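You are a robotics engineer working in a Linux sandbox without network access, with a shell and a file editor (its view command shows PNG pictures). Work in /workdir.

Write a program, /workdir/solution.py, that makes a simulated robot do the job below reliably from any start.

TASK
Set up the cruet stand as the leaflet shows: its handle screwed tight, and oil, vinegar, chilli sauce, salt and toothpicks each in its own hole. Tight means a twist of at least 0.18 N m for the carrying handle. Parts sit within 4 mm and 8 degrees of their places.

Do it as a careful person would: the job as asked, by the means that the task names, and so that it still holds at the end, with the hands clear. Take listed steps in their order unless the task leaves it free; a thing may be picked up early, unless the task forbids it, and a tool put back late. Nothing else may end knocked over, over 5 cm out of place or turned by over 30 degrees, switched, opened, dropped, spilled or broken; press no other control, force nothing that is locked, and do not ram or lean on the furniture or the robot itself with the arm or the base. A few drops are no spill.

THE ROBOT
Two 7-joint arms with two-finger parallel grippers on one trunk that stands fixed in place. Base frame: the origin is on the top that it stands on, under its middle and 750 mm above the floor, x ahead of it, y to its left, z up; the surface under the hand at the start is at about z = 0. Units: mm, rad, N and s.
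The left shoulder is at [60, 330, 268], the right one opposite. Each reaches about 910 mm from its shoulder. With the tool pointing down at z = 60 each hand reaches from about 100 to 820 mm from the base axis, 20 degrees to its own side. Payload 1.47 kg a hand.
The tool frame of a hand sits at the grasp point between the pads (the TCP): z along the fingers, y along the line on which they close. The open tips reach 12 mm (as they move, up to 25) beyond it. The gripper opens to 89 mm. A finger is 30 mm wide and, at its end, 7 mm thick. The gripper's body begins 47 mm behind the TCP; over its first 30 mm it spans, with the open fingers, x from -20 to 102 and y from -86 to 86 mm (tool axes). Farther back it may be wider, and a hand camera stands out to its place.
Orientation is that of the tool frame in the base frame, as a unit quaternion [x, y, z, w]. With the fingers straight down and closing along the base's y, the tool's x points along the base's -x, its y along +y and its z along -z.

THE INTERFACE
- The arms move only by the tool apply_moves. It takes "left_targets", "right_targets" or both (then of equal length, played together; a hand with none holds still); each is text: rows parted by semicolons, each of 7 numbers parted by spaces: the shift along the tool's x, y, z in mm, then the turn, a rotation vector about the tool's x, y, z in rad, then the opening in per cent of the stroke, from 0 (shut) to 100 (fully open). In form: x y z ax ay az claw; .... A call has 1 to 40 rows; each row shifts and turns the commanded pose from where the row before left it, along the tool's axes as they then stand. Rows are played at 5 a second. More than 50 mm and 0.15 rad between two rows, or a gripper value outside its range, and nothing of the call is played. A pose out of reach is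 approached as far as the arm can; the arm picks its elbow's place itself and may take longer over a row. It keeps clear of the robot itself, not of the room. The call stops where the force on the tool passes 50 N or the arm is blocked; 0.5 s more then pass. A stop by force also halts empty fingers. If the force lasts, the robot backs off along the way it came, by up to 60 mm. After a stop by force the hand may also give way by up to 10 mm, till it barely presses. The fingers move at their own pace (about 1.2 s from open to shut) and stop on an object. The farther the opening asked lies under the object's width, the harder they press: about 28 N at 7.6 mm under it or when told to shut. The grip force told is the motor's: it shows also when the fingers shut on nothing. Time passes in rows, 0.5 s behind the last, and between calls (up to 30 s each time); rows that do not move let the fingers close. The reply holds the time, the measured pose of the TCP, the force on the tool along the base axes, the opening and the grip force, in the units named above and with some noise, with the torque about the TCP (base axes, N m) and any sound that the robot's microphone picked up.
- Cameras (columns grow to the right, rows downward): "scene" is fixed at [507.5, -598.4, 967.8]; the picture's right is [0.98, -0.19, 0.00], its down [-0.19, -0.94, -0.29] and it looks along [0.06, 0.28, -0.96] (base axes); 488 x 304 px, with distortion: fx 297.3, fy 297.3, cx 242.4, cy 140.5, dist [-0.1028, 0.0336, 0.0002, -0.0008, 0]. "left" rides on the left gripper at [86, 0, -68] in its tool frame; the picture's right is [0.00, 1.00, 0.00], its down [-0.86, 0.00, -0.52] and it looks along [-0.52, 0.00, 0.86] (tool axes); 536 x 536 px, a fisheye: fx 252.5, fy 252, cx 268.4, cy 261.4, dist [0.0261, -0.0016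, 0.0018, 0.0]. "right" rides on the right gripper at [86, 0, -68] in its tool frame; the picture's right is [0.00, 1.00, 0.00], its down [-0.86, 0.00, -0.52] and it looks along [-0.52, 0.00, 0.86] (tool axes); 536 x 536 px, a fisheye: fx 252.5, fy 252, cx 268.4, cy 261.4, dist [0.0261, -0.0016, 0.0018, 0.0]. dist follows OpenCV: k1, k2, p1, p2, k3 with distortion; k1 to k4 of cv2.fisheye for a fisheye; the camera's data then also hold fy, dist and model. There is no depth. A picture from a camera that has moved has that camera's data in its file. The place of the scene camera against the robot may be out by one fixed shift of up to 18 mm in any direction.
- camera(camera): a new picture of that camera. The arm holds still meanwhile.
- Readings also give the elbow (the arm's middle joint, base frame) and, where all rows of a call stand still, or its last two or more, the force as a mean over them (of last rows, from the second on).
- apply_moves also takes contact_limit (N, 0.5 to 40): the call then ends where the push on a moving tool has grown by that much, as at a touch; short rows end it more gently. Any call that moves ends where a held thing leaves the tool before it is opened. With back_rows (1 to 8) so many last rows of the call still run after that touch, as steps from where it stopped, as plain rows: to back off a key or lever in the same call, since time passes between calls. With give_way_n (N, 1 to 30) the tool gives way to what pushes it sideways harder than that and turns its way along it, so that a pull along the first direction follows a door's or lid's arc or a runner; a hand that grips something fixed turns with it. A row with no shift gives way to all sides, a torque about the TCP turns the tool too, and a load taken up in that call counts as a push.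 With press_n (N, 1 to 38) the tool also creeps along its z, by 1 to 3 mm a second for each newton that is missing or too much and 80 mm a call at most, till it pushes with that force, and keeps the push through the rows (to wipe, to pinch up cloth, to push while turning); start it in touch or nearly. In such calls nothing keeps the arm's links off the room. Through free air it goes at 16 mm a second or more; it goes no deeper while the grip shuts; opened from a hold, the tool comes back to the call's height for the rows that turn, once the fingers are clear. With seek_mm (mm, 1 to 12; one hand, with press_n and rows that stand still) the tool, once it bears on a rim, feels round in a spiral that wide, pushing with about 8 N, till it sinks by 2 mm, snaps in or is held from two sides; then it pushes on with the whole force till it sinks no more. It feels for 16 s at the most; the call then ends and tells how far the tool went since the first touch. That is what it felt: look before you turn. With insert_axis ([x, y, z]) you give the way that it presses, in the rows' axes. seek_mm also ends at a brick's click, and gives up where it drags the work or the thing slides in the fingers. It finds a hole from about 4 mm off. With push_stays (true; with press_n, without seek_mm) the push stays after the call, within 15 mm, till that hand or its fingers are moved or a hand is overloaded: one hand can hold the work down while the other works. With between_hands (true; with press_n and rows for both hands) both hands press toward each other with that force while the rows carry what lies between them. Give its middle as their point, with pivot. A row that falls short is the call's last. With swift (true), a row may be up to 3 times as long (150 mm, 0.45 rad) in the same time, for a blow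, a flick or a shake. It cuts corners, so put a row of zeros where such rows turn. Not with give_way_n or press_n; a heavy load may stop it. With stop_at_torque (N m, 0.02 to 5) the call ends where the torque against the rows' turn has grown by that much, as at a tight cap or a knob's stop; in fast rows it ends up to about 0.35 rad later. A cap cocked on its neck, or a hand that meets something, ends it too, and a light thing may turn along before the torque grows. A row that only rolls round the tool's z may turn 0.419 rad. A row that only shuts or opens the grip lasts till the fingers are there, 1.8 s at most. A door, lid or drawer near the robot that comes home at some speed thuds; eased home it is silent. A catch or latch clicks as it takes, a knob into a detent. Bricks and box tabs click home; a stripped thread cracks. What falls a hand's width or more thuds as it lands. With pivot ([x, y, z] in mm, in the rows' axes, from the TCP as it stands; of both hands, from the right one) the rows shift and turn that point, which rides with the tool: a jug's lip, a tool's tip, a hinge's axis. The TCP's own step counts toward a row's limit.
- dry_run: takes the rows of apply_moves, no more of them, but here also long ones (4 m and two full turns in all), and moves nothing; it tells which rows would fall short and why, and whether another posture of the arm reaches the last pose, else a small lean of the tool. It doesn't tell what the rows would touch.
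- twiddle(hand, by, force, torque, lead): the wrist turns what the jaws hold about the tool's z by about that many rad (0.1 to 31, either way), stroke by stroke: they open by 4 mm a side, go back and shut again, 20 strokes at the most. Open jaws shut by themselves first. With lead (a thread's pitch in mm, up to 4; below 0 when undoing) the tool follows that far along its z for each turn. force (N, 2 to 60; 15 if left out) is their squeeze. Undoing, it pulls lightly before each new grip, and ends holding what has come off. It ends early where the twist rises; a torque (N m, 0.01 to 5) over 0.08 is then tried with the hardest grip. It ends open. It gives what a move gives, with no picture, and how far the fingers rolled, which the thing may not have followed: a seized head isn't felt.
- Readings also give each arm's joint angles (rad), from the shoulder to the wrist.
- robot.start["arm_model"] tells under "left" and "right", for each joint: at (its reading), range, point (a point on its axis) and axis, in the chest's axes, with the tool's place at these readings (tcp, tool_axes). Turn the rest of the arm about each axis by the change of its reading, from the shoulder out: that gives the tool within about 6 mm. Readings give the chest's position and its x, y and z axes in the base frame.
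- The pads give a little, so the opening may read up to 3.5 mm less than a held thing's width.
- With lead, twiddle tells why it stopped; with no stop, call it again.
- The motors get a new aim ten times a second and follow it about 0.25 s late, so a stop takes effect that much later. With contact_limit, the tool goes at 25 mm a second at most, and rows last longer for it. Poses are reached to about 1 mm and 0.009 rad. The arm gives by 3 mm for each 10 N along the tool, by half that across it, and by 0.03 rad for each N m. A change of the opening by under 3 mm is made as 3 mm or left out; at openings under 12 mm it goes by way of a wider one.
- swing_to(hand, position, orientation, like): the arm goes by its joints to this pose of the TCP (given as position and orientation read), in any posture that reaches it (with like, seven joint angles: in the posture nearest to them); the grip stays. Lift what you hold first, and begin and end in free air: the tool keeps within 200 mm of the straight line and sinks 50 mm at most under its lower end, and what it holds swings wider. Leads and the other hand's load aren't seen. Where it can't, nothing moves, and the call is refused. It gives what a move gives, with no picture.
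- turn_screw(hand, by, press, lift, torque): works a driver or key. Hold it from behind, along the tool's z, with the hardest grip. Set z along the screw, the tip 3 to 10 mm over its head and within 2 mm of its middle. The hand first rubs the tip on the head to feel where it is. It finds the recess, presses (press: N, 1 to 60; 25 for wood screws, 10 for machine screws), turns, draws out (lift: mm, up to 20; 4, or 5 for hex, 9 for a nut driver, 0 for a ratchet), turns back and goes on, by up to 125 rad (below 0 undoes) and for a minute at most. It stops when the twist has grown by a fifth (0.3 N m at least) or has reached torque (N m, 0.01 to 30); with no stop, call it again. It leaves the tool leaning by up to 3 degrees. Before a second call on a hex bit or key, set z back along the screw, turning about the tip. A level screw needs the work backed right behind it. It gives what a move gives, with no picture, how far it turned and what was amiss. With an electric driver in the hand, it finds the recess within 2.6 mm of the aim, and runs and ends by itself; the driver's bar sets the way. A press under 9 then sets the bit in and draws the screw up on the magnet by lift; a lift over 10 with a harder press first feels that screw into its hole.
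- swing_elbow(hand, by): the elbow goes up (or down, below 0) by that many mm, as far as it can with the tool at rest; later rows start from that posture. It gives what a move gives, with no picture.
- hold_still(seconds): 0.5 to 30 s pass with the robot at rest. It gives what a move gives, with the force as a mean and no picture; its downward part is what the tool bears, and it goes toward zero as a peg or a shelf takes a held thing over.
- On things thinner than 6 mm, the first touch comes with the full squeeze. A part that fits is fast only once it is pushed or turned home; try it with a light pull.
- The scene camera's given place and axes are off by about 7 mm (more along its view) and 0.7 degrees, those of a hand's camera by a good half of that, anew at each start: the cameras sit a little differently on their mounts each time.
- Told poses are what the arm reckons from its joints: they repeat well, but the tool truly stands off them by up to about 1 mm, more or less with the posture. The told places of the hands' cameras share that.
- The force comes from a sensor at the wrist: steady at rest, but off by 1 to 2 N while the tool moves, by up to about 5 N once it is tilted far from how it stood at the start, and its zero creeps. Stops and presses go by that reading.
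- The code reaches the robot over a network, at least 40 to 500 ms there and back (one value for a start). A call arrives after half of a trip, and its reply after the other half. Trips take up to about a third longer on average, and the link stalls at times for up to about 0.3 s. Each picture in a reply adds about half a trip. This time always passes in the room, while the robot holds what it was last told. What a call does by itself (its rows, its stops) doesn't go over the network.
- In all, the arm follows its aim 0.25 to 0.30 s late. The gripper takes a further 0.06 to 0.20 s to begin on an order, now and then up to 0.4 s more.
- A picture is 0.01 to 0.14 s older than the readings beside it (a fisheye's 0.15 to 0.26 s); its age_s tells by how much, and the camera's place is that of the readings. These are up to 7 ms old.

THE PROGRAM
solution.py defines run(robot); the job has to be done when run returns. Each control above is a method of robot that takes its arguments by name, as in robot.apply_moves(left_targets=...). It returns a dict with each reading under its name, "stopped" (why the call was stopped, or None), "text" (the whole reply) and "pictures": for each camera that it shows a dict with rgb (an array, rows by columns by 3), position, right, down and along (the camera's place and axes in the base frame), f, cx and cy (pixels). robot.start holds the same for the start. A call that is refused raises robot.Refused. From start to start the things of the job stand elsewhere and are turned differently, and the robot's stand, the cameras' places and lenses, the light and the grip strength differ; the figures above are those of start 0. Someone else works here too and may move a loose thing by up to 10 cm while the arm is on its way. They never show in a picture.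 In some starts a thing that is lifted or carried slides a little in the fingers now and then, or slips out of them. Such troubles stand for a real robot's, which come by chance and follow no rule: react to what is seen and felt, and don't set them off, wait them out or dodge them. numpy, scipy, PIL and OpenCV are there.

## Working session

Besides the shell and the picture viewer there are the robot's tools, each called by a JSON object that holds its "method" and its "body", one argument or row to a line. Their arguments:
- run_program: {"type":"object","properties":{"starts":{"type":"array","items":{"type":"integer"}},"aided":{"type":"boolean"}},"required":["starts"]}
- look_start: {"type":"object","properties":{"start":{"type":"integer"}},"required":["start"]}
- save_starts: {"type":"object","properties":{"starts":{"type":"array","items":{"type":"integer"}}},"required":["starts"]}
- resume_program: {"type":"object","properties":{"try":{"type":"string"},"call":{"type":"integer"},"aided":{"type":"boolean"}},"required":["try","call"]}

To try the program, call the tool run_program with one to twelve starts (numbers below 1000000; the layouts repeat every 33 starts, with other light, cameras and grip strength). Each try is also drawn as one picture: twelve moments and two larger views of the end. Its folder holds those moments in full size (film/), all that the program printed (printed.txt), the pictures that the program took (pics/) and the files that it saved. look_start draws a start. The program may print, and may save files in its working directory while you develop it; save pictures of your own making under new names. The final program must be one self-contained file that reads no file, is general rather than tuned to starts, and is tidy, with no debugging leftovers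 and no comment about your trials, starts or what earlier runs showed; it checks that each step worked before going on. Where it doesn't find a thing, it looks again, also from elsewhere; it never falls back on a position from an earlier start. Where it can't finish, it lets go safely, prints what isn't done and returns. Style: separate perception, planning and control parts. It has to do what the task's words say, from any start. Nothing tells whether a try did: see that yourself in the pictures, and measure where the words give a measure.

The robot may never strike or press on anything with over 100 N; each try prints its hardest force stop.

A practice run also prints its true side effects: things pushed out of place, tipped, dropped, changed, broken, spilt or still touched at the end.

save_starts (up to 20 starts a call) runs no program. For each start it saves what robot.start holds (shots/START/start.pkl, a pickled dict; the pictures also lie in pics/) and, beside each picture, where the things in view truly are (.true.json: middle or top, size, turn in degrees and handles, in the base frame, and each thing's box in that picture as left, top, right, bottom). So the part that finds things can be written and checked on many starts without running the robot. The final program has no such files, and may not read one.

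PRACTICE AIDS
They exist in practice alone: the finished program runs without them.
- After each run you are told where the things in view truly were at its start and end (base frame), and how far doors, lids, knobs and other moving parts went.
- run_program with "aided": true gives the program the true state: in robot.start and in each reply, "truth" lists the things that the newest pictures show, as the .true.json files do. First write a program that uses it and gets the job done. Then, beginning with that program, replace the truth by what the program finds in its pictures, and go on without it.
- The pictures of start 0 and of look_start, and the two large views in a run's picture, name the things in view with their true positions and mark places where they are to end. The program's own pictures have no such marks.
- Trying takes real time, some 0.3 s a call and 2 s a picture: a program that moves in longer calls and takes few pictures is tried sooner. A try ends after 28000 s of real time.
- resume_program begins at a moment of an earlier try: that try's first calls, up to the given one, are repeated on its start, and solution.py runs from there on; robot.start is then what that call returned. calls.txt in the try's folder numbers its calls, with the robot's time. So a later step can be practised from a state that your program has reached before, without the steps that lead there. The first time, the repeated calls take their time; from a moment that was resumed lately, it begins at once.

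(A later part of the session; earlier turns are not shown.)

```bash
cd /workdir; cat src/30_planning.py src/40_control.py
```

```text
# ======================================================================================
# PLANNING: grasps, viewpoints, postures and routes that keep clear of everything
# ======================================================================================

UNSEEN_HEIGHT = 135.0  # no loose thing on the table is taller
TRAVEL_HEIGHT = 180.0  # of the TCP, where it turns from going across to going down

# Where along its axis a thing is pinched when it stands, and where when it lies.
PINCH_HEIGHTS = {PLATE: ([22], []), HANDLE: ([94], [93, 48, 36, 60, 8]), OIL: ([112], [55]), VINEGAR: ([112], [55]),
                 CHILLI: ([88], [40]), SALT: ([60], [44]), TOOTHPICKS: ([64], [48])}

Grasp = namedtuple("Grasp", "handicap tool width")  # tool: its pose in the thing's frame
Load = namedtuple("Load", "name grip")  # grip: the thing's pose in the tool frame
Option = namedtuple("Option", "cost index way joints")  # joints: the posture at the way's first pose
Transfer = namedtuple("Transfer", "cost pick opening")


def grasps(name, lies):
    """Ways to pinch a thing, the best first. With no pitch the hand comes from the thing's top."""
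    shape = SHAPES[name]
    if lies:
        pitches = [45, 32, 58, 70, 82, 92, 105, 120, 135]
    else:
        pitches = [0, 12, 24, 36, 48] if name in CONDIMENTS else [0]
    found = []
    for rank, height in enumerate(PINCH_HEIGHTS[name][int(lies)]):
        width = 2 * np.interp(height, *shape.turned[0][1].T)
        for pitch in np.radians(sorted({*pitches, *np.negative(pitches)})):
            slant = np.cos(pitch) * np.sign(pitch)
            pinch = (10.5 * slant, 0, fingertip(width) - shape.radius / 2) if lies else (0, 0, fingertip(width) - 12)
            tool = pose(height * Z) @ POINTING_DOWN @ spin(pitch, Y) @ pose(np.negative(pinch))
            if not lies or width > shape.radius or abs(slant) < 0.6:  # on the stem, the thick ends are in the way
                found.append(Grasp(6 * abs(abs(pitch) - np.radians(pitches[0])) + rank, tool, width))
    return sorted(found, key=lambda grasp: grasp.handicap)


def downward(targets, least_drop):
    """Ways straight down to each target, as a few poses from the top to the target."""
    drop = np.maximum(least_drop, TRAVEL_HEIGHT - targets[:, 2, 3])
    return raised(targets[:, None], np.multiply.outer(drop, [1, 0.7, 0.45, 0.25, 0.1, 0]))


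def viewpoints(target, distances, slants, bearings):
    """Tool poses from which the hand camera looks at a point, slanted from straight down."""
    distance, slant, bearing = grid(distances, slants, bearings).T
    camera = pose(target) @ spin(bearing) @ POINTING_DOWN @ spin(-slant, Y) @ pose(np.multiply.outer(distance, -Z))
    return camera @ spin(-0.12, Y) @ inverse(CAMERA_MOUNT)


def risk(gap, scale=8.0):
    return np.where(gap < 0, np.inf, 12 * np.exp(-np.maximum(gap, 0) / scale))


class Room:
    """What is known to stand around the robot."""

    def __init__(self, things):
        self.things = things
        self.surveyed = False  # until then, anything may stand anywhere on the table
        self.ground = None  # places that are known to be on the table

    def distance(self, points, ignore=()):
        result = length(points[..., :2]) - 45  # the trunk
        if TABLE not in ignore:
            result = np.minimum(result, points[..., 2] - (0 if self.surveyed else UNSEEN_HEIGHT))
        for name, frame in self.things.items():
            if name not in ignore:
                margin = 12 if name == LEAFLET else 0
                result = np.minimum(result, SHAPES[name].distance(transform(inverse(frame), points), 100.0) - margin)
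        return result

    def free_seats(self, name, near, attitudes):
        """The roomiest places on the table for a round thing in one of the attitudes, in all its turns."""
        between = self.ground[:, None] + np.multiply.outer([0.2, 0.35, 0.5], self.ground - self.ground[:, None])
        spots = pose(np.vstack([near * (1, 1, 0), between.reshape(-1, 3)]))
        seats = (spots[:, None] @ attitudes).reshape(-1, 4, 4)
        axes = transform(seats, np.outer([0.1, 0.5, 1.0, 1.6], SHAPES[name].height * Z))
        room = self.distance(axes, (name, TABLE)).min(axis=1) - SHAPES[name].radius
        remote = 0.04 * length(axes[:, 1] - near) + 0.07 * length(axes[:, 1] - self.ground.mean(axis=0))
        chosen = []
        for index in np.argsort(remote - np.minimum(room, 65)):
            if len(chosen) < 4 and room[index] > 8 and np.all(length(axes[chosen, 2] - axes[index, 2]) > 60):
                chosen.append(index)
        return (seats[chosen, None] @ SPINS).reshape(-1, 4, 4)


class Planner:
    """Plans for one arm, while the other one rests."""

    def __init__(self, model, room):
        self.model, self.room = model, room
        self.other_arm = None
        self.outer_limit = np.inf
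        self.first_range = model.limits[0].copy()
        self.random = np.random.default_rng(0)

    def avoid(self, balls):
        self.other_arm = cKDTree(balls[:, :3])

    def confine(self, joints):
        """Limits the first joint to the range in which the shoulder's bulge passes the leaflet."""
        bulge = np.argmax(self.model.ball_link == 2)
        for end, limit in enumerate(self.first_range):
            postures = np.linspace(joints, np.r_[limit, joints[1:]], 100)
            gap = self.room.distance(self.model.centres(postures)[:, bulge], (TABLE,)) - self.model.ball_radii[bulge]
            blocked = gap < min(gap[0] - 1, 5)
            self.model.limits[0, end] = postures[np.argmax(blocked), 0] if blocked.any() else limit

    def _gap(self, centres, radii, ignore=()):
        distance = np.minimum(self.room.distance(centres, ignore), centres[..., 0] + 250)
        distance = np.minimum(distance, self.outer_limit - self.model.outward * centres[..., 1])
        distance = np.minimum(distance, self.other_arm.query(centres, distance_upper_bound=160)[0] - 55)
        return (distance - radii).min(axis=-1)

    def hand_gap(self, tools, opening, ignore=()):
        balls = hand_balls(opening)
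        return self._gap(transform(tools, balls[:, :3]), balls[:, 3], ignore)

    def load_gap(self, tools, load, ignore=()):
        balls = SHAPES[load.name].balls
        return self._gap(transform(tools @ load.grip, balls[:, :3]), balls[:, 3], (load.name, *ignore))

    def arm_gap(self, joints, load=None):
        """Least distance of the arm's links from the room and from each other."""
        link, radii = self.model.ball_link, self.model.ball_radii
        centres = self.model.centres(joints)
        gap = self._gap(centres[..., link > 0, :], radii[link > 0], (load.name,) if load else ()) - 5
        hand = hand_balls(FULL_OPENING / 2)
        hand = hand[(hand[:, 3] > 20) | (hand[:, 3] < 5)]
        if load:
            carried = SHAPES[load.name].balls[::2]
            hand = np.vstack([hand, np.c_[transform(load.grip, carried[:, :3]), carried[:, 3]]])
        pairs = [(transform(self.model.tool(joints), hand[:, :3]), hand[:, 3], link < 5),
                 (centres[..., link > 4, :], radii[link > 4], link < 3)]
        for near, near_radii, far in pairs:
            apart = length(near[..., None, :] - centres[..., None, far, :]) - near_radii[:, None] - radii[far]
            gap = np.minimum(gap, apart.min(axis=(-1, -2)) + 5)
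        return gap

    def options(self, ways, costs, joints, load=None, keep=16):
        """The ways that the arm can follow, each with its postures, cheapest first."""
        chosen = np.argsort(costs)[:keep]
        chosen = chosen[np.isfinite(costs[chosen])]
        if not len(chosen):
            return []
        guesses = self.model.guesses(ways[chosen, 0])
        guesses = np.concatenate([guesses, np.broadcast_to(joints, (len(chosen), 1, 7))], axis=1)
        index = np.repeat(chosen, guesses.shape[1])
        guesses = guesses.reshape(-1, 7)
        hopeful = self.model.slack(guesses) > -0.2
        index = index[hopeful]
        posture, reached = self.model.solve(ways[index, 0], guesses[hopeful], 20)
        usable = reached & (self.model.slack(wrapped(posture)) > 0)
        first, index = wrapped(posture)[usable], index[usable]
        if not len(index):
            return []
        posture, reached, gap, slack = first, True, np.inf, np.inf
        for stage in range(ways.shape[1]):
            posture, arrived = self.model.solve(ways[index, stage], posture, 12)
            reached &= arrived
            gap = np.minimum(gap, self.arm_gap(posture, load))
            slack = np.minimum(slack, self.model.slack(posture))
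        cost = costs[index] + risk(gap, 12) + risk(slack - 0.06, 0.12) + 0.5 * self.travel(joints, first)
        cost = np.where(reached, cost + self.model.awkwardness(posture), np.inf)
        return [Option(cost[i], index[i], ways[index[i]], first[i]) for i in np.argsort(cost) if np.isfinite(cost[i])]

    @staticmethod
    def travel(start, end):
        return length((end - start) * (1, 1, 0.8, 0.8, 0.4, 0.4, 0.25))

    def stations(self, tools, joints, opening, load=None, costs=0.0):
        """Options for standing in free air at one of these poses."""
        gap = self.hand_gap(tools, opening, (load.name,) if load else ())
        if load:
            gap = np.minimum(gap, self.load_gap(tools, load))
            costs = costs + 20 * np.maximum(lean_of(tools @ load.grip) - 0.4, 0)
        return self.options(tools[:, None], costs + risk(gap - 15, 15), joints, load, keep=40)

    def picks(self, name, targets, opening, joints):
        ways = downward(targets, 70)
        beside = self.hand_gap(ways, opening, (name, TABLE)).min(axis=1)
        touch = np.minimum(self.hand_gap(ways, opening).min(axis=1), self.hand_gap(targets, 30, self.room.things))
        load = Load(name, inverse(targets[0]) @ self.room.things[name])
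        return self.options(ways, risk(beside - 2) + np.where(touch > 0.3, 0, np.inf), joints, load)

    def landings(self, load, seats, opening):
        """The ways down that put the load on the seats, and how cramped each is for the hand."""
        ways = downward(seats @ inverse(load.grip), 95)
        beside = self.hand_gap(ways, opening, (load.name, TABLE)).min(axis=1)
        touch = self.hand_gap(ways[:, -1], opening, (load.name,))
        return ways, risk(beside - 2) + np.where(touch > 0.3, 0, np.inf)

    def placings(self, load, seats, opening, joints):
        return self.options(*self.landings(load, seats, opening), joints, load)

    def transfers(self, name, seats, joints):
        """Ways to pick a thing up so that it can be put on one of the seats, cheapest first."""
        frame = self.room.things[name]
        found = []
        for grasp in grasps(name, is_lying(frame)):
            if any(transfer.cost < grasp.handicap + 6 for transfer in found):
                break
            targets = frame @ SPINS @ grasp.tool
            onward = {}
            for spare, cramped in ((30, 0), (18, 2), (11, 5)):
                picks = self.picks(name, targets, grasp.width + spare, joints)
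                for pick in picks[:60]:
                    key = None if SHAPES[name].round else pick.index
                    if key not in onward:
                        load = Load(name, inverse(targets[pick.index]) @ frame)
                        placings = self.placings(load, seats, grasp.width + 12, pick.joints)
                        onward[key] = placings[0].cost if placings else np.inf
                    cost = pick.cost + onward[key] + cramped + grasp.handicap
                    if np.isfinite(cost):
                        found.append(Transfer(cost, pick, grasp.width + spare))
                if picks and picks[0].cost < 5:
                    break
        return sorted(found, key=lambda transfer: transfer.cost)

    def route(self, start, goal, opening, load=None):
        """Postures to swing through from start to goal, or None."""
        ignore = (load.name,) if load else ()
        lean = lean_of(self.model.tool(np.array([start, goal])) @ load.grip).max() if load else 0

        def gaps(joints):
            tools = self.model.tool(joints)
            gap = np.minimum(self.arm_gap(joints, load), self.hand_gap(tools, opening, ignore))
            if load:
                tipped = (lean_of(tools @ load.grip) > lean + 0.3) & (lean < 0.6)
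                gap = np.where(tipped, -100, np.minimum(gap, self.load_gap(tools, load)))
            return gap

        def clear(joints, margin):
            needed = np.minimum(*[gap - 3 + 40 * self.travel(joints, end) for gap, end in zip(at_ends, (start, goal))])
            return gaps(joints) >= np.minimum(margin, needed)

        def passable(a, b, margin):
            return clear(np.linspace(a, b, int(self.travel(a, b) / 0.035) + 3), margin).all()

        at_ends = gaps(np.array([start, goal]))
        if passable(start, goal, 25):
            return [goal]
        for margin, scatter in ((25, 0.5), (18, 1.0), (8, 1.0), (3, 1.3)):
            between = self._postures_between(start, goal, scatter)
            nodes = np.vstack([start, goal, between[clear(between, margin + 3)]])
            edges = self.travel(nodes[:, None], nodes) ** 1.3 + 0.25
            checked = set()
            for _ in range(150):
                before = dijkstra(edges, indices=0, return_predecessors=True)[1]
                if before[1] < 0:
                    break
                path = [1]
                while path[0] != 0:
                    path.insert(0, before[path[0]])
                for a, b in set(zip(path, path[1:])) - checked:
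                    if not passable(nodes[a], nodes[b], margin):
                        edges[a, b] = edges[b, a] = 0
                        break
                    checked.add((a, b))
                else:
                    return list(nodes[path[1:]])
        return None

    def _postures_between(self, start, goal, scatter, count=120):
        share = np.clip(self.random.uniform(-0.25, 1.25, (count, 1)), 0, 1)
        first, last = self.model.tool(np.array([start, goal]))
        joints = start + share * (goal - start)
        tools = self.model.tool(joints)
        upright = (1 - share) * first[:3, 2] + share * last[:3, 2]
        tools = pose(turn=np.cross(tools[:, :3, 2], upright) * (lean_of(first @ inverse(last)) < 0.3)) @ tools
        tools[:, :3, 3] = place_of(self.model.tool(joints)) + scatter * self.random.normal(size=(count, 3)) * (60, 60, 0)
        tools[:, 2, 3] = first[2, 3] + share[:, 0] * (last[2, 3] - first[2, 3]) + self.random.uniform(0, 220 * scatter, count)
        nudge = scatter * self.random.normal(size=(count, 1)) * (0.7, 0, -0.7, 0, 0, 0, 0)
        joints, reached = self.model.solve(tools, joints + nudge)
        return joints[reached & (self.model.slack(joints) > 0.05)]


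# ======================================================================================
# CONTROL: one arm, its gripper and its camera
# ======================================================================================

class Setback(Exception):
    """A step didn't work; a fresh look and another go may mend it."""


class BadGrip(Setback):
    """The load has to be put down and taken anew."""


class Arm:
    def __init__(self, robot, side):
        self.robot, self.side = robot, side
        self.model = ArmModel(robot.start, side)
        self.opening = FULL_OPENING
        self._read(robot.start)

    def _read(self, reply):
        def reading(name):
            return np.array(reply[f"{self.side}_{name}"], float)

        self.tool = pose(reading("position"), Rotation.from_quat(reading("orientation")).as_rotvec())
        self.joints, self.width = reading("joint angles"), float(reading("width"))
        self.force, self.torque = reading("ft_force"), reading("torque")
        self.stopped, self.text = reply.get("stopped"), reply.get("text", "")

    def balls(self):
        hand = hand_balls(self.width)
        return np.vstack([np.c_[self.model.centres(self.joints), self.model.ball_radii],
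                          np.c_[transform(self.tool, hand[:, :3]), hand[:, 3]]])

    def _targets(self, steps):
        claw = np.clip(100 * self.opening / FULL_OPENING, 0, 100)
        rows = [" ".join(f"{value:.5f}" for value in (*place_of(step), *turn_of(step), claw)) for step in steps]
        return {f"{self.side}_targets": ";".join(rows)}

    def _play(self, steps, **options):
        self._read(self.robot.apply_moves(**self._targets(steps), **options))

    def _straight(self, target, stride, turn):
        """Equal steps along a straight line from the tool's pose to the target."""
        change = inverse(self.tool) @ target
        count = np.clip(np.ceil(max(length(place_of(change)) / stride, length(turn_of(change)) / turn)), 1, 40)
        share = np.linspace(0, 1, int(count) + 1)[:, None]
        path = pose(share * place_of(change), share * turn_of(change))
        return inverse(path[:-1]) @ path[1:]

    def can_glide(self, target):
        return "fall short" not in self.robot.dry_run(**self._targets(self._straight(target, 25, 0.1)))["text"]

    def glide(self, target, stride=20.0, turn=0.1, **options):
        """Moves the tool in a straight line; tells whether it went on without a stop."""
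        self._play(self._straight(target, stride, turn), **options)
        return not self.stopped

    def feel_down(self, target):
        """Lowers the tool toward the target until something stops it; a brief rub doesn't."""
        for _ in range(6):
            height = self.tool[2, 3]
            self.glide(target, stride=2.5, contact_limit=4)
            if self.tool[2, 3] < target[2, 3] + 5.5 or self.tool[2, 3] > height - 1.5:
                return

    def stay(self, rows, **options):
        self._play([np.eye(4)] * rows, **options)

    def swing(self, joints):
        """Goes straight in joint space, in short swings; tells whether it got there."""
        pieces = int(np.ceil(np.max(np.abs(joints - self.joints) / (0.9, 0.6, 0.9, 0.7, 1.2, 1.0, 2.5))))
        for posture in np.linspace(self.joints, joints, pieces + 1)[1:]:
            tool = self.model.tool(posture)
            try:
                self._read(self.robot.swing_to(hand=self.side, position=place_of(tool).tolist(), like=posture.tolist(),
                                               orientation=Rotation.from_matrix(tool[:3, :3]).as_quat().tolist()))
            except self.robot.Refused:
                return False
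            if self.stopped or np.max(np.abs(self.joints - posture)) > 0.25:
                return False
        return True

    def set_opening(self, opening):
        if opening != self.opening:
            self.opening = opening
            self.stay(1)

    @property
    def roll(self):
        """Turn of the last joint about the tool's z."""
        return self.model.senses[6] * self.joints[6]

    def roll_by(self, angle, step, **options):
        count = int(np.ceil(abs(angle) / step)) or 1
        self._play([spin(angle / count)] * count, **options)

    def settle(self):
        self._read(self.robot.hold_still(seconds=0.5))

    def picture(self):
        self.settle()
        return self.robot.camera(camera=self.side)["pictures"][self.side]
```

```bash
cd /workdir; cat src/45_worker.py src/50_job.py
```

```text
# Viewpoints as (along the leaflet, ahead of it, turn of the hand): the usual round, and a wider one.
SURVEYS = ([(260, 230, 0.3), (0, 300, 1.2), (-240, 220, 2.0), (-150, 280, 3.6), (220, 280, 3.0)],
           [(380, 120, 1.5), (300, 400, 0.5), (0, 420, 0.0), (-320, 340, 0.6), (-340, 60, 1.3), (0, 120, 2.5)])


class Worker:
    """Looks, picks and places with the arm on whose side the things are."""

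    def __init__(self, robot):
        self.robot = robot
        self.arms = {side: Arm(robot, side) for side in ("left", "right")}
        self.tracker = Tracker()
        self.things = self.tracker.things
        self.room = Room(self.things)
        self.arm = self.planner = self.load = self.origin = None

    # ---- getting about

    def use(self, side):
        self.arm = self.arms[side]
        self.planner = Planner(self.arm.model, self.room)
        self.planner.confine(self.arm.joints)
        self.planner.avoid(next(arm for arm in self.arms.values() if arm is not self.arm).balls())

    def travel(self, options):
        """Goes to the head of the first way that can be reached and followed; returns its option."""
        failed = []
        for option in options:
            if len(failed) < 8 and all(length((option.joints - other)[:3]) > 0.5 for other in failed):
                route = self.planner.route(self.arm.joints, option.joints, self.arm.width, self.load)
                arrived = route is not None and all(self.arm.swing(posture) for posture in route)
                self.check_load()
                if arrived and (len(option.way) == 1 or self.arm.can_glide(option.way[-1])):
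                    return option
                failed.append(option.joints)
        raise Setback("no clear way was found")

    def glide(self, target, **options):
        arrived = self.arm.glide(target, **options)
        self.check_load()
        if not arrived or length(place_of(self.arm.tool) - place_of(target)) > 4:
            raise self.upset("the hand was stopped on its way")

    def rise(self):
        height = max(TRAVEL_HEIGHT - self.arm.tool[2, 3], 0)
        if self.load:
            height = max(height, UNSEEN_HEIGHT + 20 - (self.arm.tool @ self.load.grip)[2, 3])
        if height > 5:
            self.arm.glide(raised(self.arm.tool, height), contact_limit=10)

    # ---- looking

    def view_of(self, picture, mount_error=np.eye(4)):
        return View(picture, np.vstack([arm.balls() for arm in self.arms.values()]), mount_error)

    def view(self):
        picture = self.arm.picture()
        self.check_load()
        return self.view_of(picture, self.tracker.mount_error)

    def view_from(self, target, distance, slant, turn):
        """A picture of a point, from as near the wanted viewpoint as the arm can get."""
        bearing = heading(target - self.arm.model.shoulder) + self.arm.model.outward * turn
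        offsets = ([0, 60, 130], [0, -0.25, 0.25], np.radians([0, -30, 30, -60, 60, -100, 100, -140, 140, 180]))
        tools = viewpoints(target, *[wanted + np.array(offset) for wanted, offset in zip((distance, slant, bearing), offsets)])
        costs = np.abs(grid(*offsets)) @ (0.04, 5, 4)
        self.travel(self.planner.stations(tools, self.arm.joints, self.arm.width, self.load, costs))
        return self.view()

    def prepare(self):
        """Finds the leaflet, which faces the work, and moves the other arm out of the way."""
        views = [self.view_of(picture) for picture in self.robot.start["pictures"].values()]
        for _ in range(4):
            leaflet = find_leaflet(views)
            if leaflet is not None:
                break
            for arm in self.arms.values():
                arm.glide(raised(arm.tool, max(380 - arm.tool[2, 3], 0)), contact_limit=5)
                arm.roll_by(wrapped(arm.roll + 1.7, 5.6) - arm.roll, 0.3)
                views.append(self.view_of(arm.picture()))
        else:
            raise Setback("the leaflet is nowhere to be seen")
        self.things[LEAFLET] = leaflet
        side, idle = ("left", "right") if leaflet[1, 2] > 0 else ("right", "left")
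        self.use(idle)
        self.planner.outer_limit = 600
        spots = pose(grid([330, 400], self.arm.model.outward * np.array([260, 330]), [430]))
        parks = (spots[:, None] @ SPINS[::3] @ POINTING_DOWN).reshape(-1, 4, 4)
        self.travel(self.planner.stations(parks, self.arm.joints, self.arm.width))
        self.use(side)

    def survey(self):
        """Finds all things anew. Those that aren't seen anywhere drop out of self.things."""
        self.room.surveyed = False
        views = []
        for viewpoints_of_round in SURVEYS:
            for along, ahead, turn in viewpoints_of_round:
                target = self.tracker.before_leaflet([self.arm.model.outward * along], [ahead])[0]
                views.append(self.view_from(target, 430, 0.3, turn))
            missing = self.tracker.find_all(views, self.load and self.load.name)
            if not missing:
                break
        self.planner.confine(self.arm.joints)
        if self.tracker.stand in missing:
            raise Setback(f"the {self.tracker.stand} is nowhere to be seen")
        if self.room.ground is None:
            self.room.ground = np.array([middle_of(name, frame) * (1, 1, 0)
                                         for name, frame in self.things.items() if name != LEAFLET])
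        self.room.surveyed = True
        if self.tracker.stand == BASE and not self.load:
            views += [self.view_from(place_of(self.things[BASE]) + 20 * Z, 230, 0.45, turn) for turn in (3.6, 1.8, 0)]
            self.expect(views[-1:], BASE)
            frames = {name: frame for name, frame in self.things.items() if name != LEAFLET}
            self.things.update({name: seen.frame for name, seen in self.tracker.calibrate(views, frames).items()})

    def upset(self, what):
        """A setback after which the room has to be surveyed again."""
        self.room.surveyed = False
        return Setback(what)

    def expect(self, views, name, within=10.0):
        """Measures a thing where it was seen last."""
        before = self.things[name]
        if not self.tracker.confirm(views, name, resting(name, before, 4)) or shift(name, before, self.things[name]) > within:
            raise self.upset(f"the {name} is no longer where it was")

    def look(self, name=None):
        """Measures the load in the fingers and the named thing, and sees that the others are still there."""
        view = self.view()
        held = self.load and self.load.name
        if held:
            if not self.tracker.confirm([view], held, pinched(self.things[held], self.arm.tool)):
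                raise BadGrip(f"the {held} has shifted too far in the fingers")
            self.load = Load(held, inverse(self.arm.tool) @ self.things[held])
        if name:
            self.expect([view], name)
        for other in self.tracker.loose():
            if other in self.things and other not in (name, held) and self.tracker.is_gone(view, other):
                raise self.upset(f"the {other} is no longer where it was")

    # ---- handling

    def check_load(self):
        if self.load:
            name = self.load.name
            self.things[name] = self.arm.tool @ self.load.grip
            if self.arm.width < 3:
                self.load = None
                del self.things[name]
                raise self.upset(f"the {name} is not in the fingers")

    def take_hold(self, name, *choices):
        """Grips a thing by sight, so that it can go to one of the seats of the first workable choice."""
        transfers = next(filter(None, (self.planner.transfers(name, seats, self.arm.joints) for seats in choices)), [])
        option = self.travel([transfer.pick for transfer in transfers])
        self.arm.set_opening(next(transfer.opening for transfer in transfers if transfer.pick is option))
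        grip = inverse(option.way[-1]) @ self.things[name]
        self.look(name)
        self.glide(raised(self.things[name] @ inverse(grip), 45), contact_limit=6)
        self.look(name)
        self.glide(self.things[name] @ inverse(grip), contact_limit=4)
        self.origin = self.things[name]
        self.arm.set_opening(0)
        self.load = Load(name, inverse(self.arm.tool) @ self.things[name])
        self.check_load()
        return option.way

    def pick_up(self, name, *choices):
        way = self.take_hold(name, *choices)
        self.glide(raised(self.arm.tool, way[0, 2, 3] - way[-1, 2, 3]), stride=12)
        self.look()

    def carry(self, *choices):
        """Takes the load to above one of the seats of the first workable choice; returns that seat."""
        for seats in choices:
            placings = self.planner.placings(self.load, seats, self.arm.width + 12, self.arm.joints)
            if placings:
                return seats[self.travel(placings).index]
        raise BadGrip(f"the {self.load.name} can't be put down as it is held")

    def hover(self, seat, height):
        """Brings the load to a height above a seat, if the hand has room there as the load now sits in it."""
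        if not np.isfinite(self.planner.landings(self.load, seat[None], self.arm.width + 12)[1][0]):
            raise Setback(f"the {self.load.name} has slid in the fingers")
        self.glide(raised(seat, height) @ inverse(self.load.grip), contact_limit=6)

    def lower(self, seat):
        """Lowers the load until it is borne; returns how far above the seat it then is."""
        self.arm.feel_down(raised(seat, -4) @ inverse(self.load.grip))
        self.check_load()
        return self.things[self.load.name][2, 3] - seat[2, 3]

    def let_go(self):
        self.load = None
        self.arm.set_opening(min(self.arm.width + 12, FULL_OPENING))
        self.arm.glide(raised(self.arm.tool, max(70, TRAVEL_HEIGHT - self.arm.tool[2, 3])), contact_limit=8)

    def table_seats(self, name, near):
        """Where a thing may be put on the table: standing if it can be, else lying."""
        if name == PLATE:
            return [near[None]]
        toward = heading(self.arm.model.shoulder - self.room.ground.mean(axis=0))
        attitudes = [np.eye(4)], [lying(name, 0, 0, toward + turn) for turn in (-0.9, 0, 0.9)]
        return [self.room.free_seats(name, middle_of(name, near), attitude) for attitude in attitudes]

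    def set_down(self, blind=False):
        """Puts the load on the table."""
        name = self.load.name
        seat = self.carry(*self.table_seats(name, self.origin))
        for _ in range(0 if blind else 2):
            self.look()
            self.hover(seat, 15)
        self.lower(seat)
        self.let_go()
        self.things[name] = seat

    def insert(self, seats, rim):
        """Lowers the load into the stand; returns its seat and its height above that.

        Seats are in the stand's frame; rim is the height at which the load begins to enter.
        """
        stand = self.tracker.stand
        seat = inverse(self.things[stand]) @ self.carry(self.things[stand] @ seats)
        for _ in range(2):
            self.look(stand if stand == PLATE else None)
            self.hover(self.things[stand] @ seat, rim + 8)
        seat = self.things[stand] @ seat
        return seat, self.lower(seat)


# ======================================================================================
# THE JOB
# ======================================================================================

TIGHT = 0.18  # N m
ATTEMPTS = 10  # for each step


def install(worker, name, seats, rim, leeway):
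    """Brings a part to one of its seats in the stand and keeps hold of it there."""
    if name not in worker.things:
        raise worker.upset(f"the {name} is nowhere to be seen")
    if is_lying(worker.origin if worker.load else worker.things[name]):
        if not worker.load:
            worker.pick_up(name, *worker.table_seats(name, worker.things[name]))
        worker.set_down()
        if is_lying(worker.things[name]):
            raise Setback(f"the {name} had to be laid in the open first")
    if not worker.load:
        worker.pick_up(name, worker.things[worker.tracker.stand] @ seats)
    seat, height = worker.insert(seats, rim)
    print("", name, height)
    if not -6 < height < leeway:
        raise Setback(f"the {name} didn't go down to its place")
    worker.tracker.assembled.append(name)
    worker.things[name] = seat


def fit_plate(worker):
    install(worker, PLATE, pose(WALL_TOP * Z) @ SPINS[::12], rim=STUD_TOP - WALL_TOP, leeway=4)
    worker.let_go()
    worker.expect([worker.view()], PLATE)


def mount_handle(worker):
    install(worker, HANDLE, pose(BOSS_TOP * Z) @ SPINS, rim=STUD_TOP - WALL_TOP - BOSS_TOP, leeway=9)


def screw_in(arm):
    """Turns the knob between the fingers stroke by stroke; returns the twist that it bears at last.

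    The hand bears down meanwhile, so that the light stand doesn't turn along.
    """
    twist = 0.0
    for _ in range(12):
        arm.set_opening(42)
        arm.roll_by(-2.2 - arm.roll, 0.4)
        idle = arm.torque[2]
        arm.set_opening(0)
        arm.stay(2, press_n=6)
        arm.roll_by(4.0, 0.25, press_n=6, stop_at_torque=0.15)
        if arm.stopped:
            twists = []
            for _ in range(2):
                arm.roll_by(0.35, 0.05, press_n=6, stop_at_torque=0.45)
                twists.append(0.45 if arm.stopped else arm.torque[2] - idle)
            twist = np.mean(twists)
            print(" twists", twists)
            if twist > 1.1 * TIGHT:
                break
    return twist


def tighten_handle(worker):
    if not worker.load:
        worker.take_hold(HANDLE, worker.things[HANDLE] @ SPINS)
    worker.load = None
    try:
        twist = screw_in(worker.arm)
    finally:
        worker.let_go()
    views = [worker.view()]
    worker.expect(views, PLATE, within=30)
    if twist < TIGHT or not worker.tracker.sits_in_place(views, HANDLE):
        raise Setback("the handle isn't screwed home")


def place_condiment(worker, name):
    seats = pose((*HOLES[name][:2], FLOOR_TOP - WALL_TOP)) @ SPINS
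    install(worker, name, seats, rim=WALL_TOP + PLATE_THICKNESS - FLOOR_TOP, leeway=6)
    worker.let_go()
    views = [worker.view()]
    worker.expect(views, PLATE)
    if not worker.tracker.sits_in_place(views, name):
        print("NOT IN PLACE", name)


def persist(worker, step):
    """Works at a step until it is done, mending what goes wrong; tells whether it was done."""
    trouble = None
    for _ in range(ATTEMPTS):
        try:
            if trouble:
                worker.rise()
            if isinstance(trouble, BadGrip) and worker.load:
                worker.set_down(blind=True)
                worker.room.surveyed = False
            if not worker.room.surveyed:
                worker.survey()
            step(worker)
            return True
        except (Setback, worker.robot.Refused) as setback:
            print(f"Trying again: {setback}.")
            trouble = setback
    return False


def run(robot):
    worker = Worker(robot)
    worker.prepare()
    for step in [fit_plate, mount_handle, tighten_handle] + [partial(place_condiment, name=name) for name in CONDIMENTS]:
        if not persist(worker, step):
            print("gave up")
            return
```

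```bash
cd /workdir; cat dev/trace.py; cat dev/build.sh; cat dev/ed.py; cat dev/ctx.sh; cat dev/sim.py; ls dev runs
```

```text
# ---------------- dev: logging ----------------
import time, pickle, functools
np.set_printoptions(precision=1, suppress=True, linewidth=200)
NAMES = {'cruet base':BASE,'cruet plate':PLATE,'carrying handle':HANDLE,'olive oil cruet':OIL,'vinegar cruet':VINEGAR,'chilli sauce cruet':CHILLI,'salt shaker':SALT,'toothpick holder':TOOTHPICKS,'leaflet':LEAFLET}
HELD=[None,None];TRUTH = {}; LOG = {'n':0}
def true_frame(t):
    n=NAMES[t['name']];c=np.array(t['centre']);a=np.radians(t['yaw'])
    if n==LEAFLET: return pose(c*(1,1,0),a*Z)@pose((0,-96.5,2),(np.pi/2-.5)*X)
    if t['tilt']>60: return lying(n,c[0],c[1],a)
    return pose((c[0],c[1],t['foot_top_z'][0]),a*Z)
def brief(f): return f"{place_of(f)} yaw {np.degrees(heading(f[:3,2] if is_lying(f) else f[:3,0])):.1f} lean {np.degrees(lean_of(f)):.1f}"
class Spy:
    def __init__(s,r):
        s.r=r;s.Refused=r.Refused;s.start=r.start;s.note(r.start)
    def note(s,rep):
        for t in rep.get('truth') or []:
            n=NAMES[t['name']];o=TRUTH.get(n)
            if o and n!=HELD[0] and n!=HELD[1] and length(np.subtract(o['centre'],t['centre']))>12: print(f" JUMP {n} {o['centre']} -> {t['centre']} tilt {t['tilt']} held {HELD}")
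            TRUTH[n]=t
    def __getattr__(s,k):
        def call(**a):
            try: rep=getattr(s.r,k)(**a)
            except s.Refused as e: print('   REFUSED',k,e);raise
            LOG['n']+=1;s.note(rep);h=a.get('hand') or ('left' if 'left_targets' in a else 'right')
            if k=='dry_run':
                if 'fall short' in rep['text']: print('   dry:',rep['text'][:200])
            elif k not in('camera','hold_still'):
                o={x:y for x,y in a.items() if x not in('hand','position','orientation','like') and 'targets' not in x}
                dq=f" dq {np.abs(np.array(rep[h+'_joint angles'])-a['like']).max():.2f} q {np.round(a['like'],1)}" if k=='swing_to' else ''
                print(f"  #{LOG['n']} {rep['clock']:.0f}s {k[:5]} {o or ''} p {rep[h+'_position']} w {rep[h+'_width']}/{rep[h+'_grip_force']:.0f} F {rep[h+'_ft_force']} Tz {rep[h+'_torque'][2]}{dq}",'STOP '+rep['stopped'].replace('the force on the tool changed by as much as was asked','touch')[:70] if rep['stopped'] else '',[l for l in rep['text'].split('\n') if 'sound' in l or 'leant' in l] or '')
            return rep
        return call
_View=View;VIEWS=[]
class View(_View):
    def __init__(s,picture,balls,mount=np.eye(4)):
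        super().__init__(picture,balls,mount);s.n=len(VIEWS);VIEWS.append(0)
        p=dict(picture);p['rgb']=cv2.imencode('.png',np.asarray(p['rgb']))[1]
        pickle.dump(dict(pic=p,balls=balls,mount=mount,truth=dict(TRUTH),call=LOG['n']),open(f'view{s.n:03d}.pkl','wb'))
FITS=[]
_fit=fit
def fit(views,guesses,things,*a,**k):
    t=time.process_time();r=_fit(views,guesses,things,*a,**k)
    FITS.append(dict(views=[v.n for v in views],guesses={n:tuple(g) for n,g in guesses.items()},things=dict(things),a=a,k=k,res={n:tuple(s) for n,s in r[0].items()},mount=r[1]));pickle.dump(FITS,open('fits.pkl','wb'))
    for n,s in r[0].items():
        if a and a[0]==(3,2,2) and s.support>.5 or s.points<1: continue
        d=middle_of(n,s.frame)-middle_of(n,guesses[n].frame)
        e=middle_of(n,s.frame)-TRUTH[n]['centre'] if n in TRUTH else ''
        print(f" fit{len(FITS)-1} {n}: {brief(s.frame)} moved {d} sup {s.support:.2f}/{s.points:.0f} err {e}",f"truetilt {TRUTH[n]['tilt']}" if n in TRUTH else '')
    if len(a)>1: print(' mount',place_of(r[1]),np.degrees(turn_of(r[1])),f'{time.process_time()-t:.1f}s')
    return r
def timed(cls,name,show=lambda r:''):
    f=getattr(cls,name)
    @functools.wraps(f)
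    def g(*a,**k):
        t=time.process_time();r=f(*a,**k);print(f" {name} {time.process_time()-t:.1f}s",show(r));return r
    setattr(cls,name,g)
timed(Planner,'transfers',lambda r:[(round(float(t.cost),1),round(np.degrees(np.pi-lean_of(t.pick.way[0]))),round(t.opening)) for t in r[:2]])
timed(Planner,'route',lambda r:None if r is None else len(r))
def named(cls,name):
    f=getattr(cls,name)
    @functools.wraps(f)
    def g(self,*a,**k):
        print(f" == {name}",*[x for x in a if isinstance(x,str)]);r=f(self,*a,**k)
        if name=='take_hold': HELD[:]=[self.load.name,HELD[0]]
        return r
    setattr(cls,name,g)
for _n in 'survey take_hold carry lower let_go set_down insert'.split(): named(Worker,_n)
_cm=colour_match
def colour_match(*a):
    r=_cm(*a);print(f"     colour {r:.2f}") if r<.35 else 0;return r
_run=run
def run(robot):
    import sys, traceback
    out=sys.stdout;sys.stdout=open('log.txt','w',buffering=1)
    try: _run(Spy(robot))
    except BaseException: traceback.print_exc(file=sys.stdout);print(traceback.format_exc()[-300:],file=out);raise SystemExit
    finally:
        print(' FINAL',{n:(t['centre'],t['yaw'],t['tilt']) for n,t in TRUTH.items()})
        sys.stdout=out;print(''.join(l for l in open('log.txt') if l[0]!=' ')[-400:])
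#!/bin/bash
# build.sh [dev files...]  -> solution.py ; always also tmp/lib.py (pure)
cd /workdir; cat src/*.py > tmp/lib.py; cat tmp/lib.py "$@" > solution.py
def sub(p,*pairs):
    p='/workdir/'+p;s=open(p).read()
    for a,b in zip(pairs[::2],pairs[1::2]):
        assert a in s,(p,a)
        s=s.replace(a,b)
    open(p,'w').write(s)
def between(p,a,b,new):
    p='/workdir/'+p;s=open(p).read();i=s.index(a);j=s.index(b,i) if b else len(s)
    open(p,'w').write(s[:i]+new+s[j:])
#!/bin/bash
# ctx.sh rundir [lines before] [max events]
grep -m ${3:-3} -B${2:-8} -E "^[A-Z]" runs/$1/log.txt | cut -c1-200 | sed -e 's/the commanded pose.*//' -e "s/{'contact_limit': \([0-9]*\)}/cl\1/"
"""Planning only: runs the job on true poses with a kinematic stand-in for the robot."""
import sys,json,glob,pickle,time;sys.path[:0]=['/workdir/dev','/workdir/tmp']
import lib;from lib import *
np.set_printoptions(precision=1,suppress=True,linewidth=200)
src=open('/workdir/dev/trace.py').read();exec(src[src.index('NAMES ='):src.index('def brief')])
class Robot:
    class Refused(Exception): pass
    def __init__(s,n):
        s.start=pickle.load(open(f'/workdir/shots/{n}/start.pkl','rb'));s.truth={}
        for f in glob.glob(f'/workdir/shots/{n}/pics/*true.json'):
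            for t in json.load(open(f))['things']: s.truth[NAMES[t['name']]]=true_frame(t)
NOTES=[];W=[None]
def play(self,steps,**o):
    self.stopped=None
    if self.opening==0: self.width=24
    else: self.width=self.opening
    for st in steps:
        self.tool=self.tool@st
        if length(place_of(st))<1e-6 and length(turn_of(st)[:2])<1e-6: self.joints=self.joints+np.eye(7)[6]*turn_of(st)[2]*self.model.senses[6]
        q,ok=self.model.solve(self.tool[None],self.joints);self.joints=q[0]
        if not ok[0] or self.model.slack(q[0])<0: NOTES.append(f'glide short {self.joints}')
    if o.get('stop_at_torque'): self.stopped='x';self.torque=np.array([0,0,.3])
    else: self.torque=np.zeros(3)
def swing(self,q): self.joints=q.copy();self.tool=self.model.tool(q);return True
Arm._play=play;Arm.swing=swing;Arm.can_glide=lambda s,t:True;Arm.picture=lambda s:None;Arm.settle=lambda s:None
Arm.feel_down=lambda s,t:s.glide(raised(t,4))
Worker.view_of=lambda *a,**k:None
lib.find_leaflet=lambda v:W[0].truth[LEAFLET]
def confirm(self,views,name,guess,*a,**k): self.update(name,guess.frame);return True
Tracker.confirm=confirm;Tracker.is_gone=lambda *a:False;Tracker.calibrate=lambda *a:{}
Tracker.sits_in_place=lambda *a:True;lib.ATTEMPTS=3
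def find_all(self,views,held=None):
    for n,f in W[0].truth.items(): self.things.setdefault(n,f)
    return []
Tracker.find_all=find_all
_t=Planner.transfers
def transfers(self,name,*a):
    t=time.process_time();r=_t(self,name,*a)
    NOTES.append(f"{name[:3]} {r[0].cost:.0f}/{np.degrees(np.pi-lean_of(r[0].pick.way[0])):.0f}/{r[0].opening:.0f}" if r else f'{name} NONE');return r
Planner.transfers=transfers
_r=Planner.route
def route(self,*a):
    r=_r(self,*a)
    if r is None: NOTES.append('noroute')
    return r
Planner.route=route
def one(n):
    NOTES.clear();W[0]=Robot(n);t=time.time()
    lib.print=lambda *a:NOTES.append(' '.join(map(str,a))) if str(a[0])[:1] not in(' ','') else 0
    lib.run(W[0]);return f"{n} {time.time()-t:.0f}s "+'; '.join(NOTES)[:260]
if __name__=='__main__':
    import multiprocessing as mp
    with mp.Pool(2) as p:
        for r in p.imap(one,[int(a) for a in sys.argv[1:]] or range(33)): print(r,flush=True)
dev:
armview.py
base.py
build.sh
cam.py
colours.py
ctx.sh
dbg1.py
dbg2.py
det1.py
det2.py
e1.py
e2.py
e3.py
e4.py
e5.py
e6.py
e7.py
ed.py
geo.py
gridv.py
kin.py
leaf0.py
leaf1.py
leaf2.py
maps.py
mont.py
only_survey.py
replay.py
sim.py
stub.py
trace.py

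runs:
002_start1
004_start1
005_start1
006_start38
007_start38
008_start38
009_start11
010_start1
011_start38
012_start38
013_start38
014_start40
014_start41
014_start42
014_start43
014_start44
014_start45
014_start46
014_start47
014_start48
014_start49
014_start50
015_start38
016_start38
017_start38
018_start38
019_start51
019_start52
019_start53
019_start54
020_start66
020_start69
020_start74
020_start77
020_start86
020_start87
020_start91
020_start95
```

View /workdir/start0/pics/000_scene.png

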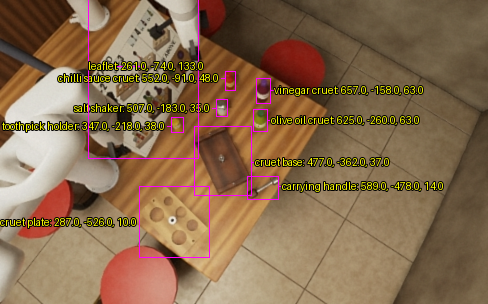

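```bash
cd /workdir; grep -n -E "^[A-Z]|JUMP|== " runs/020_start77/log.txt | cut -c1-150 | head -100
```

```text
3: == survey
48: == take_hold plate
61: == insert
62: == carry
70: == lower
74:Trying again: the plate didn't go down to its place.
76: == insert
77: == carry
86: == lower
89: == let_go
93: == take_hold handle
108: == set_down
109: == carry
117: == lower
119: == let_go
122: == take_hold handle
134: == insert
135: == carry
145: == lower
187: == let_go
192: == take_hold oil
205: == insert
206: == carry
214:Trying again: the salt is no longer where it was.
216: == survey
236: == insert
237: == carry
247: == lower
251: == let_go
256: == take_hold vinegar
273: == insert
274: == carry
285: == lower
288: == let_go
293: == take_hold toothpicks
307: == insert
308: == carry
321: == lower
324: == let_go
329: == take_hold salt
341: == insert
342: == carry
352: == lower
355: == let_go
360: == take_hold chilli sauce
372:Trying again: the chilli sauce has shifted too far in the fingers.
374: == set_down
375: == carry
382: == lower
384: == let_go
387: == survey
404: == take_hold chilli sauce
415:Trying again: the chilli sauce has shifted too far in the fingers.
417: == set_down
418: == carry
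421: == lower
423: == let_go
426: == survey
445: == take_hold chilli sauce
456:Trying again: the chilli sauce has shifted too far in the fingers.
458: == set_down
459: == carry
462: == lower
464: == let_go
467: == survey
516:Trying again: the plate is nowhere to be seen.
517: == survey
535: == take_hold chilli sauce
546:Trying again: the chilli sauce has shifted too far in the fingers.
548: == set_down
549: == carry
552: == lower
554: == let_go
557: == survey
574: == take_hold chilli sauce
585:Trying again: the chilli sauce has shifted too far in the fingers.
587: == set_down
588: == carry
591: == lower
593: == let_go
596: == survey
646:Trying again: the plate is nowhere to be seen.
647: == survey
698:Trying again: the plate is nowhere to be seen.
699: == survey
718: == take_hold chilli sauce
729:Trying again: the chilli sauce has shifted too far in the fingers.
731: == set_down
732: == carry
735: == lower
737: == let_go
740: == survey
786: == take_hold chilli sauce
799:Trying again: the chilli sauce has shifted too far in the fingers.
```

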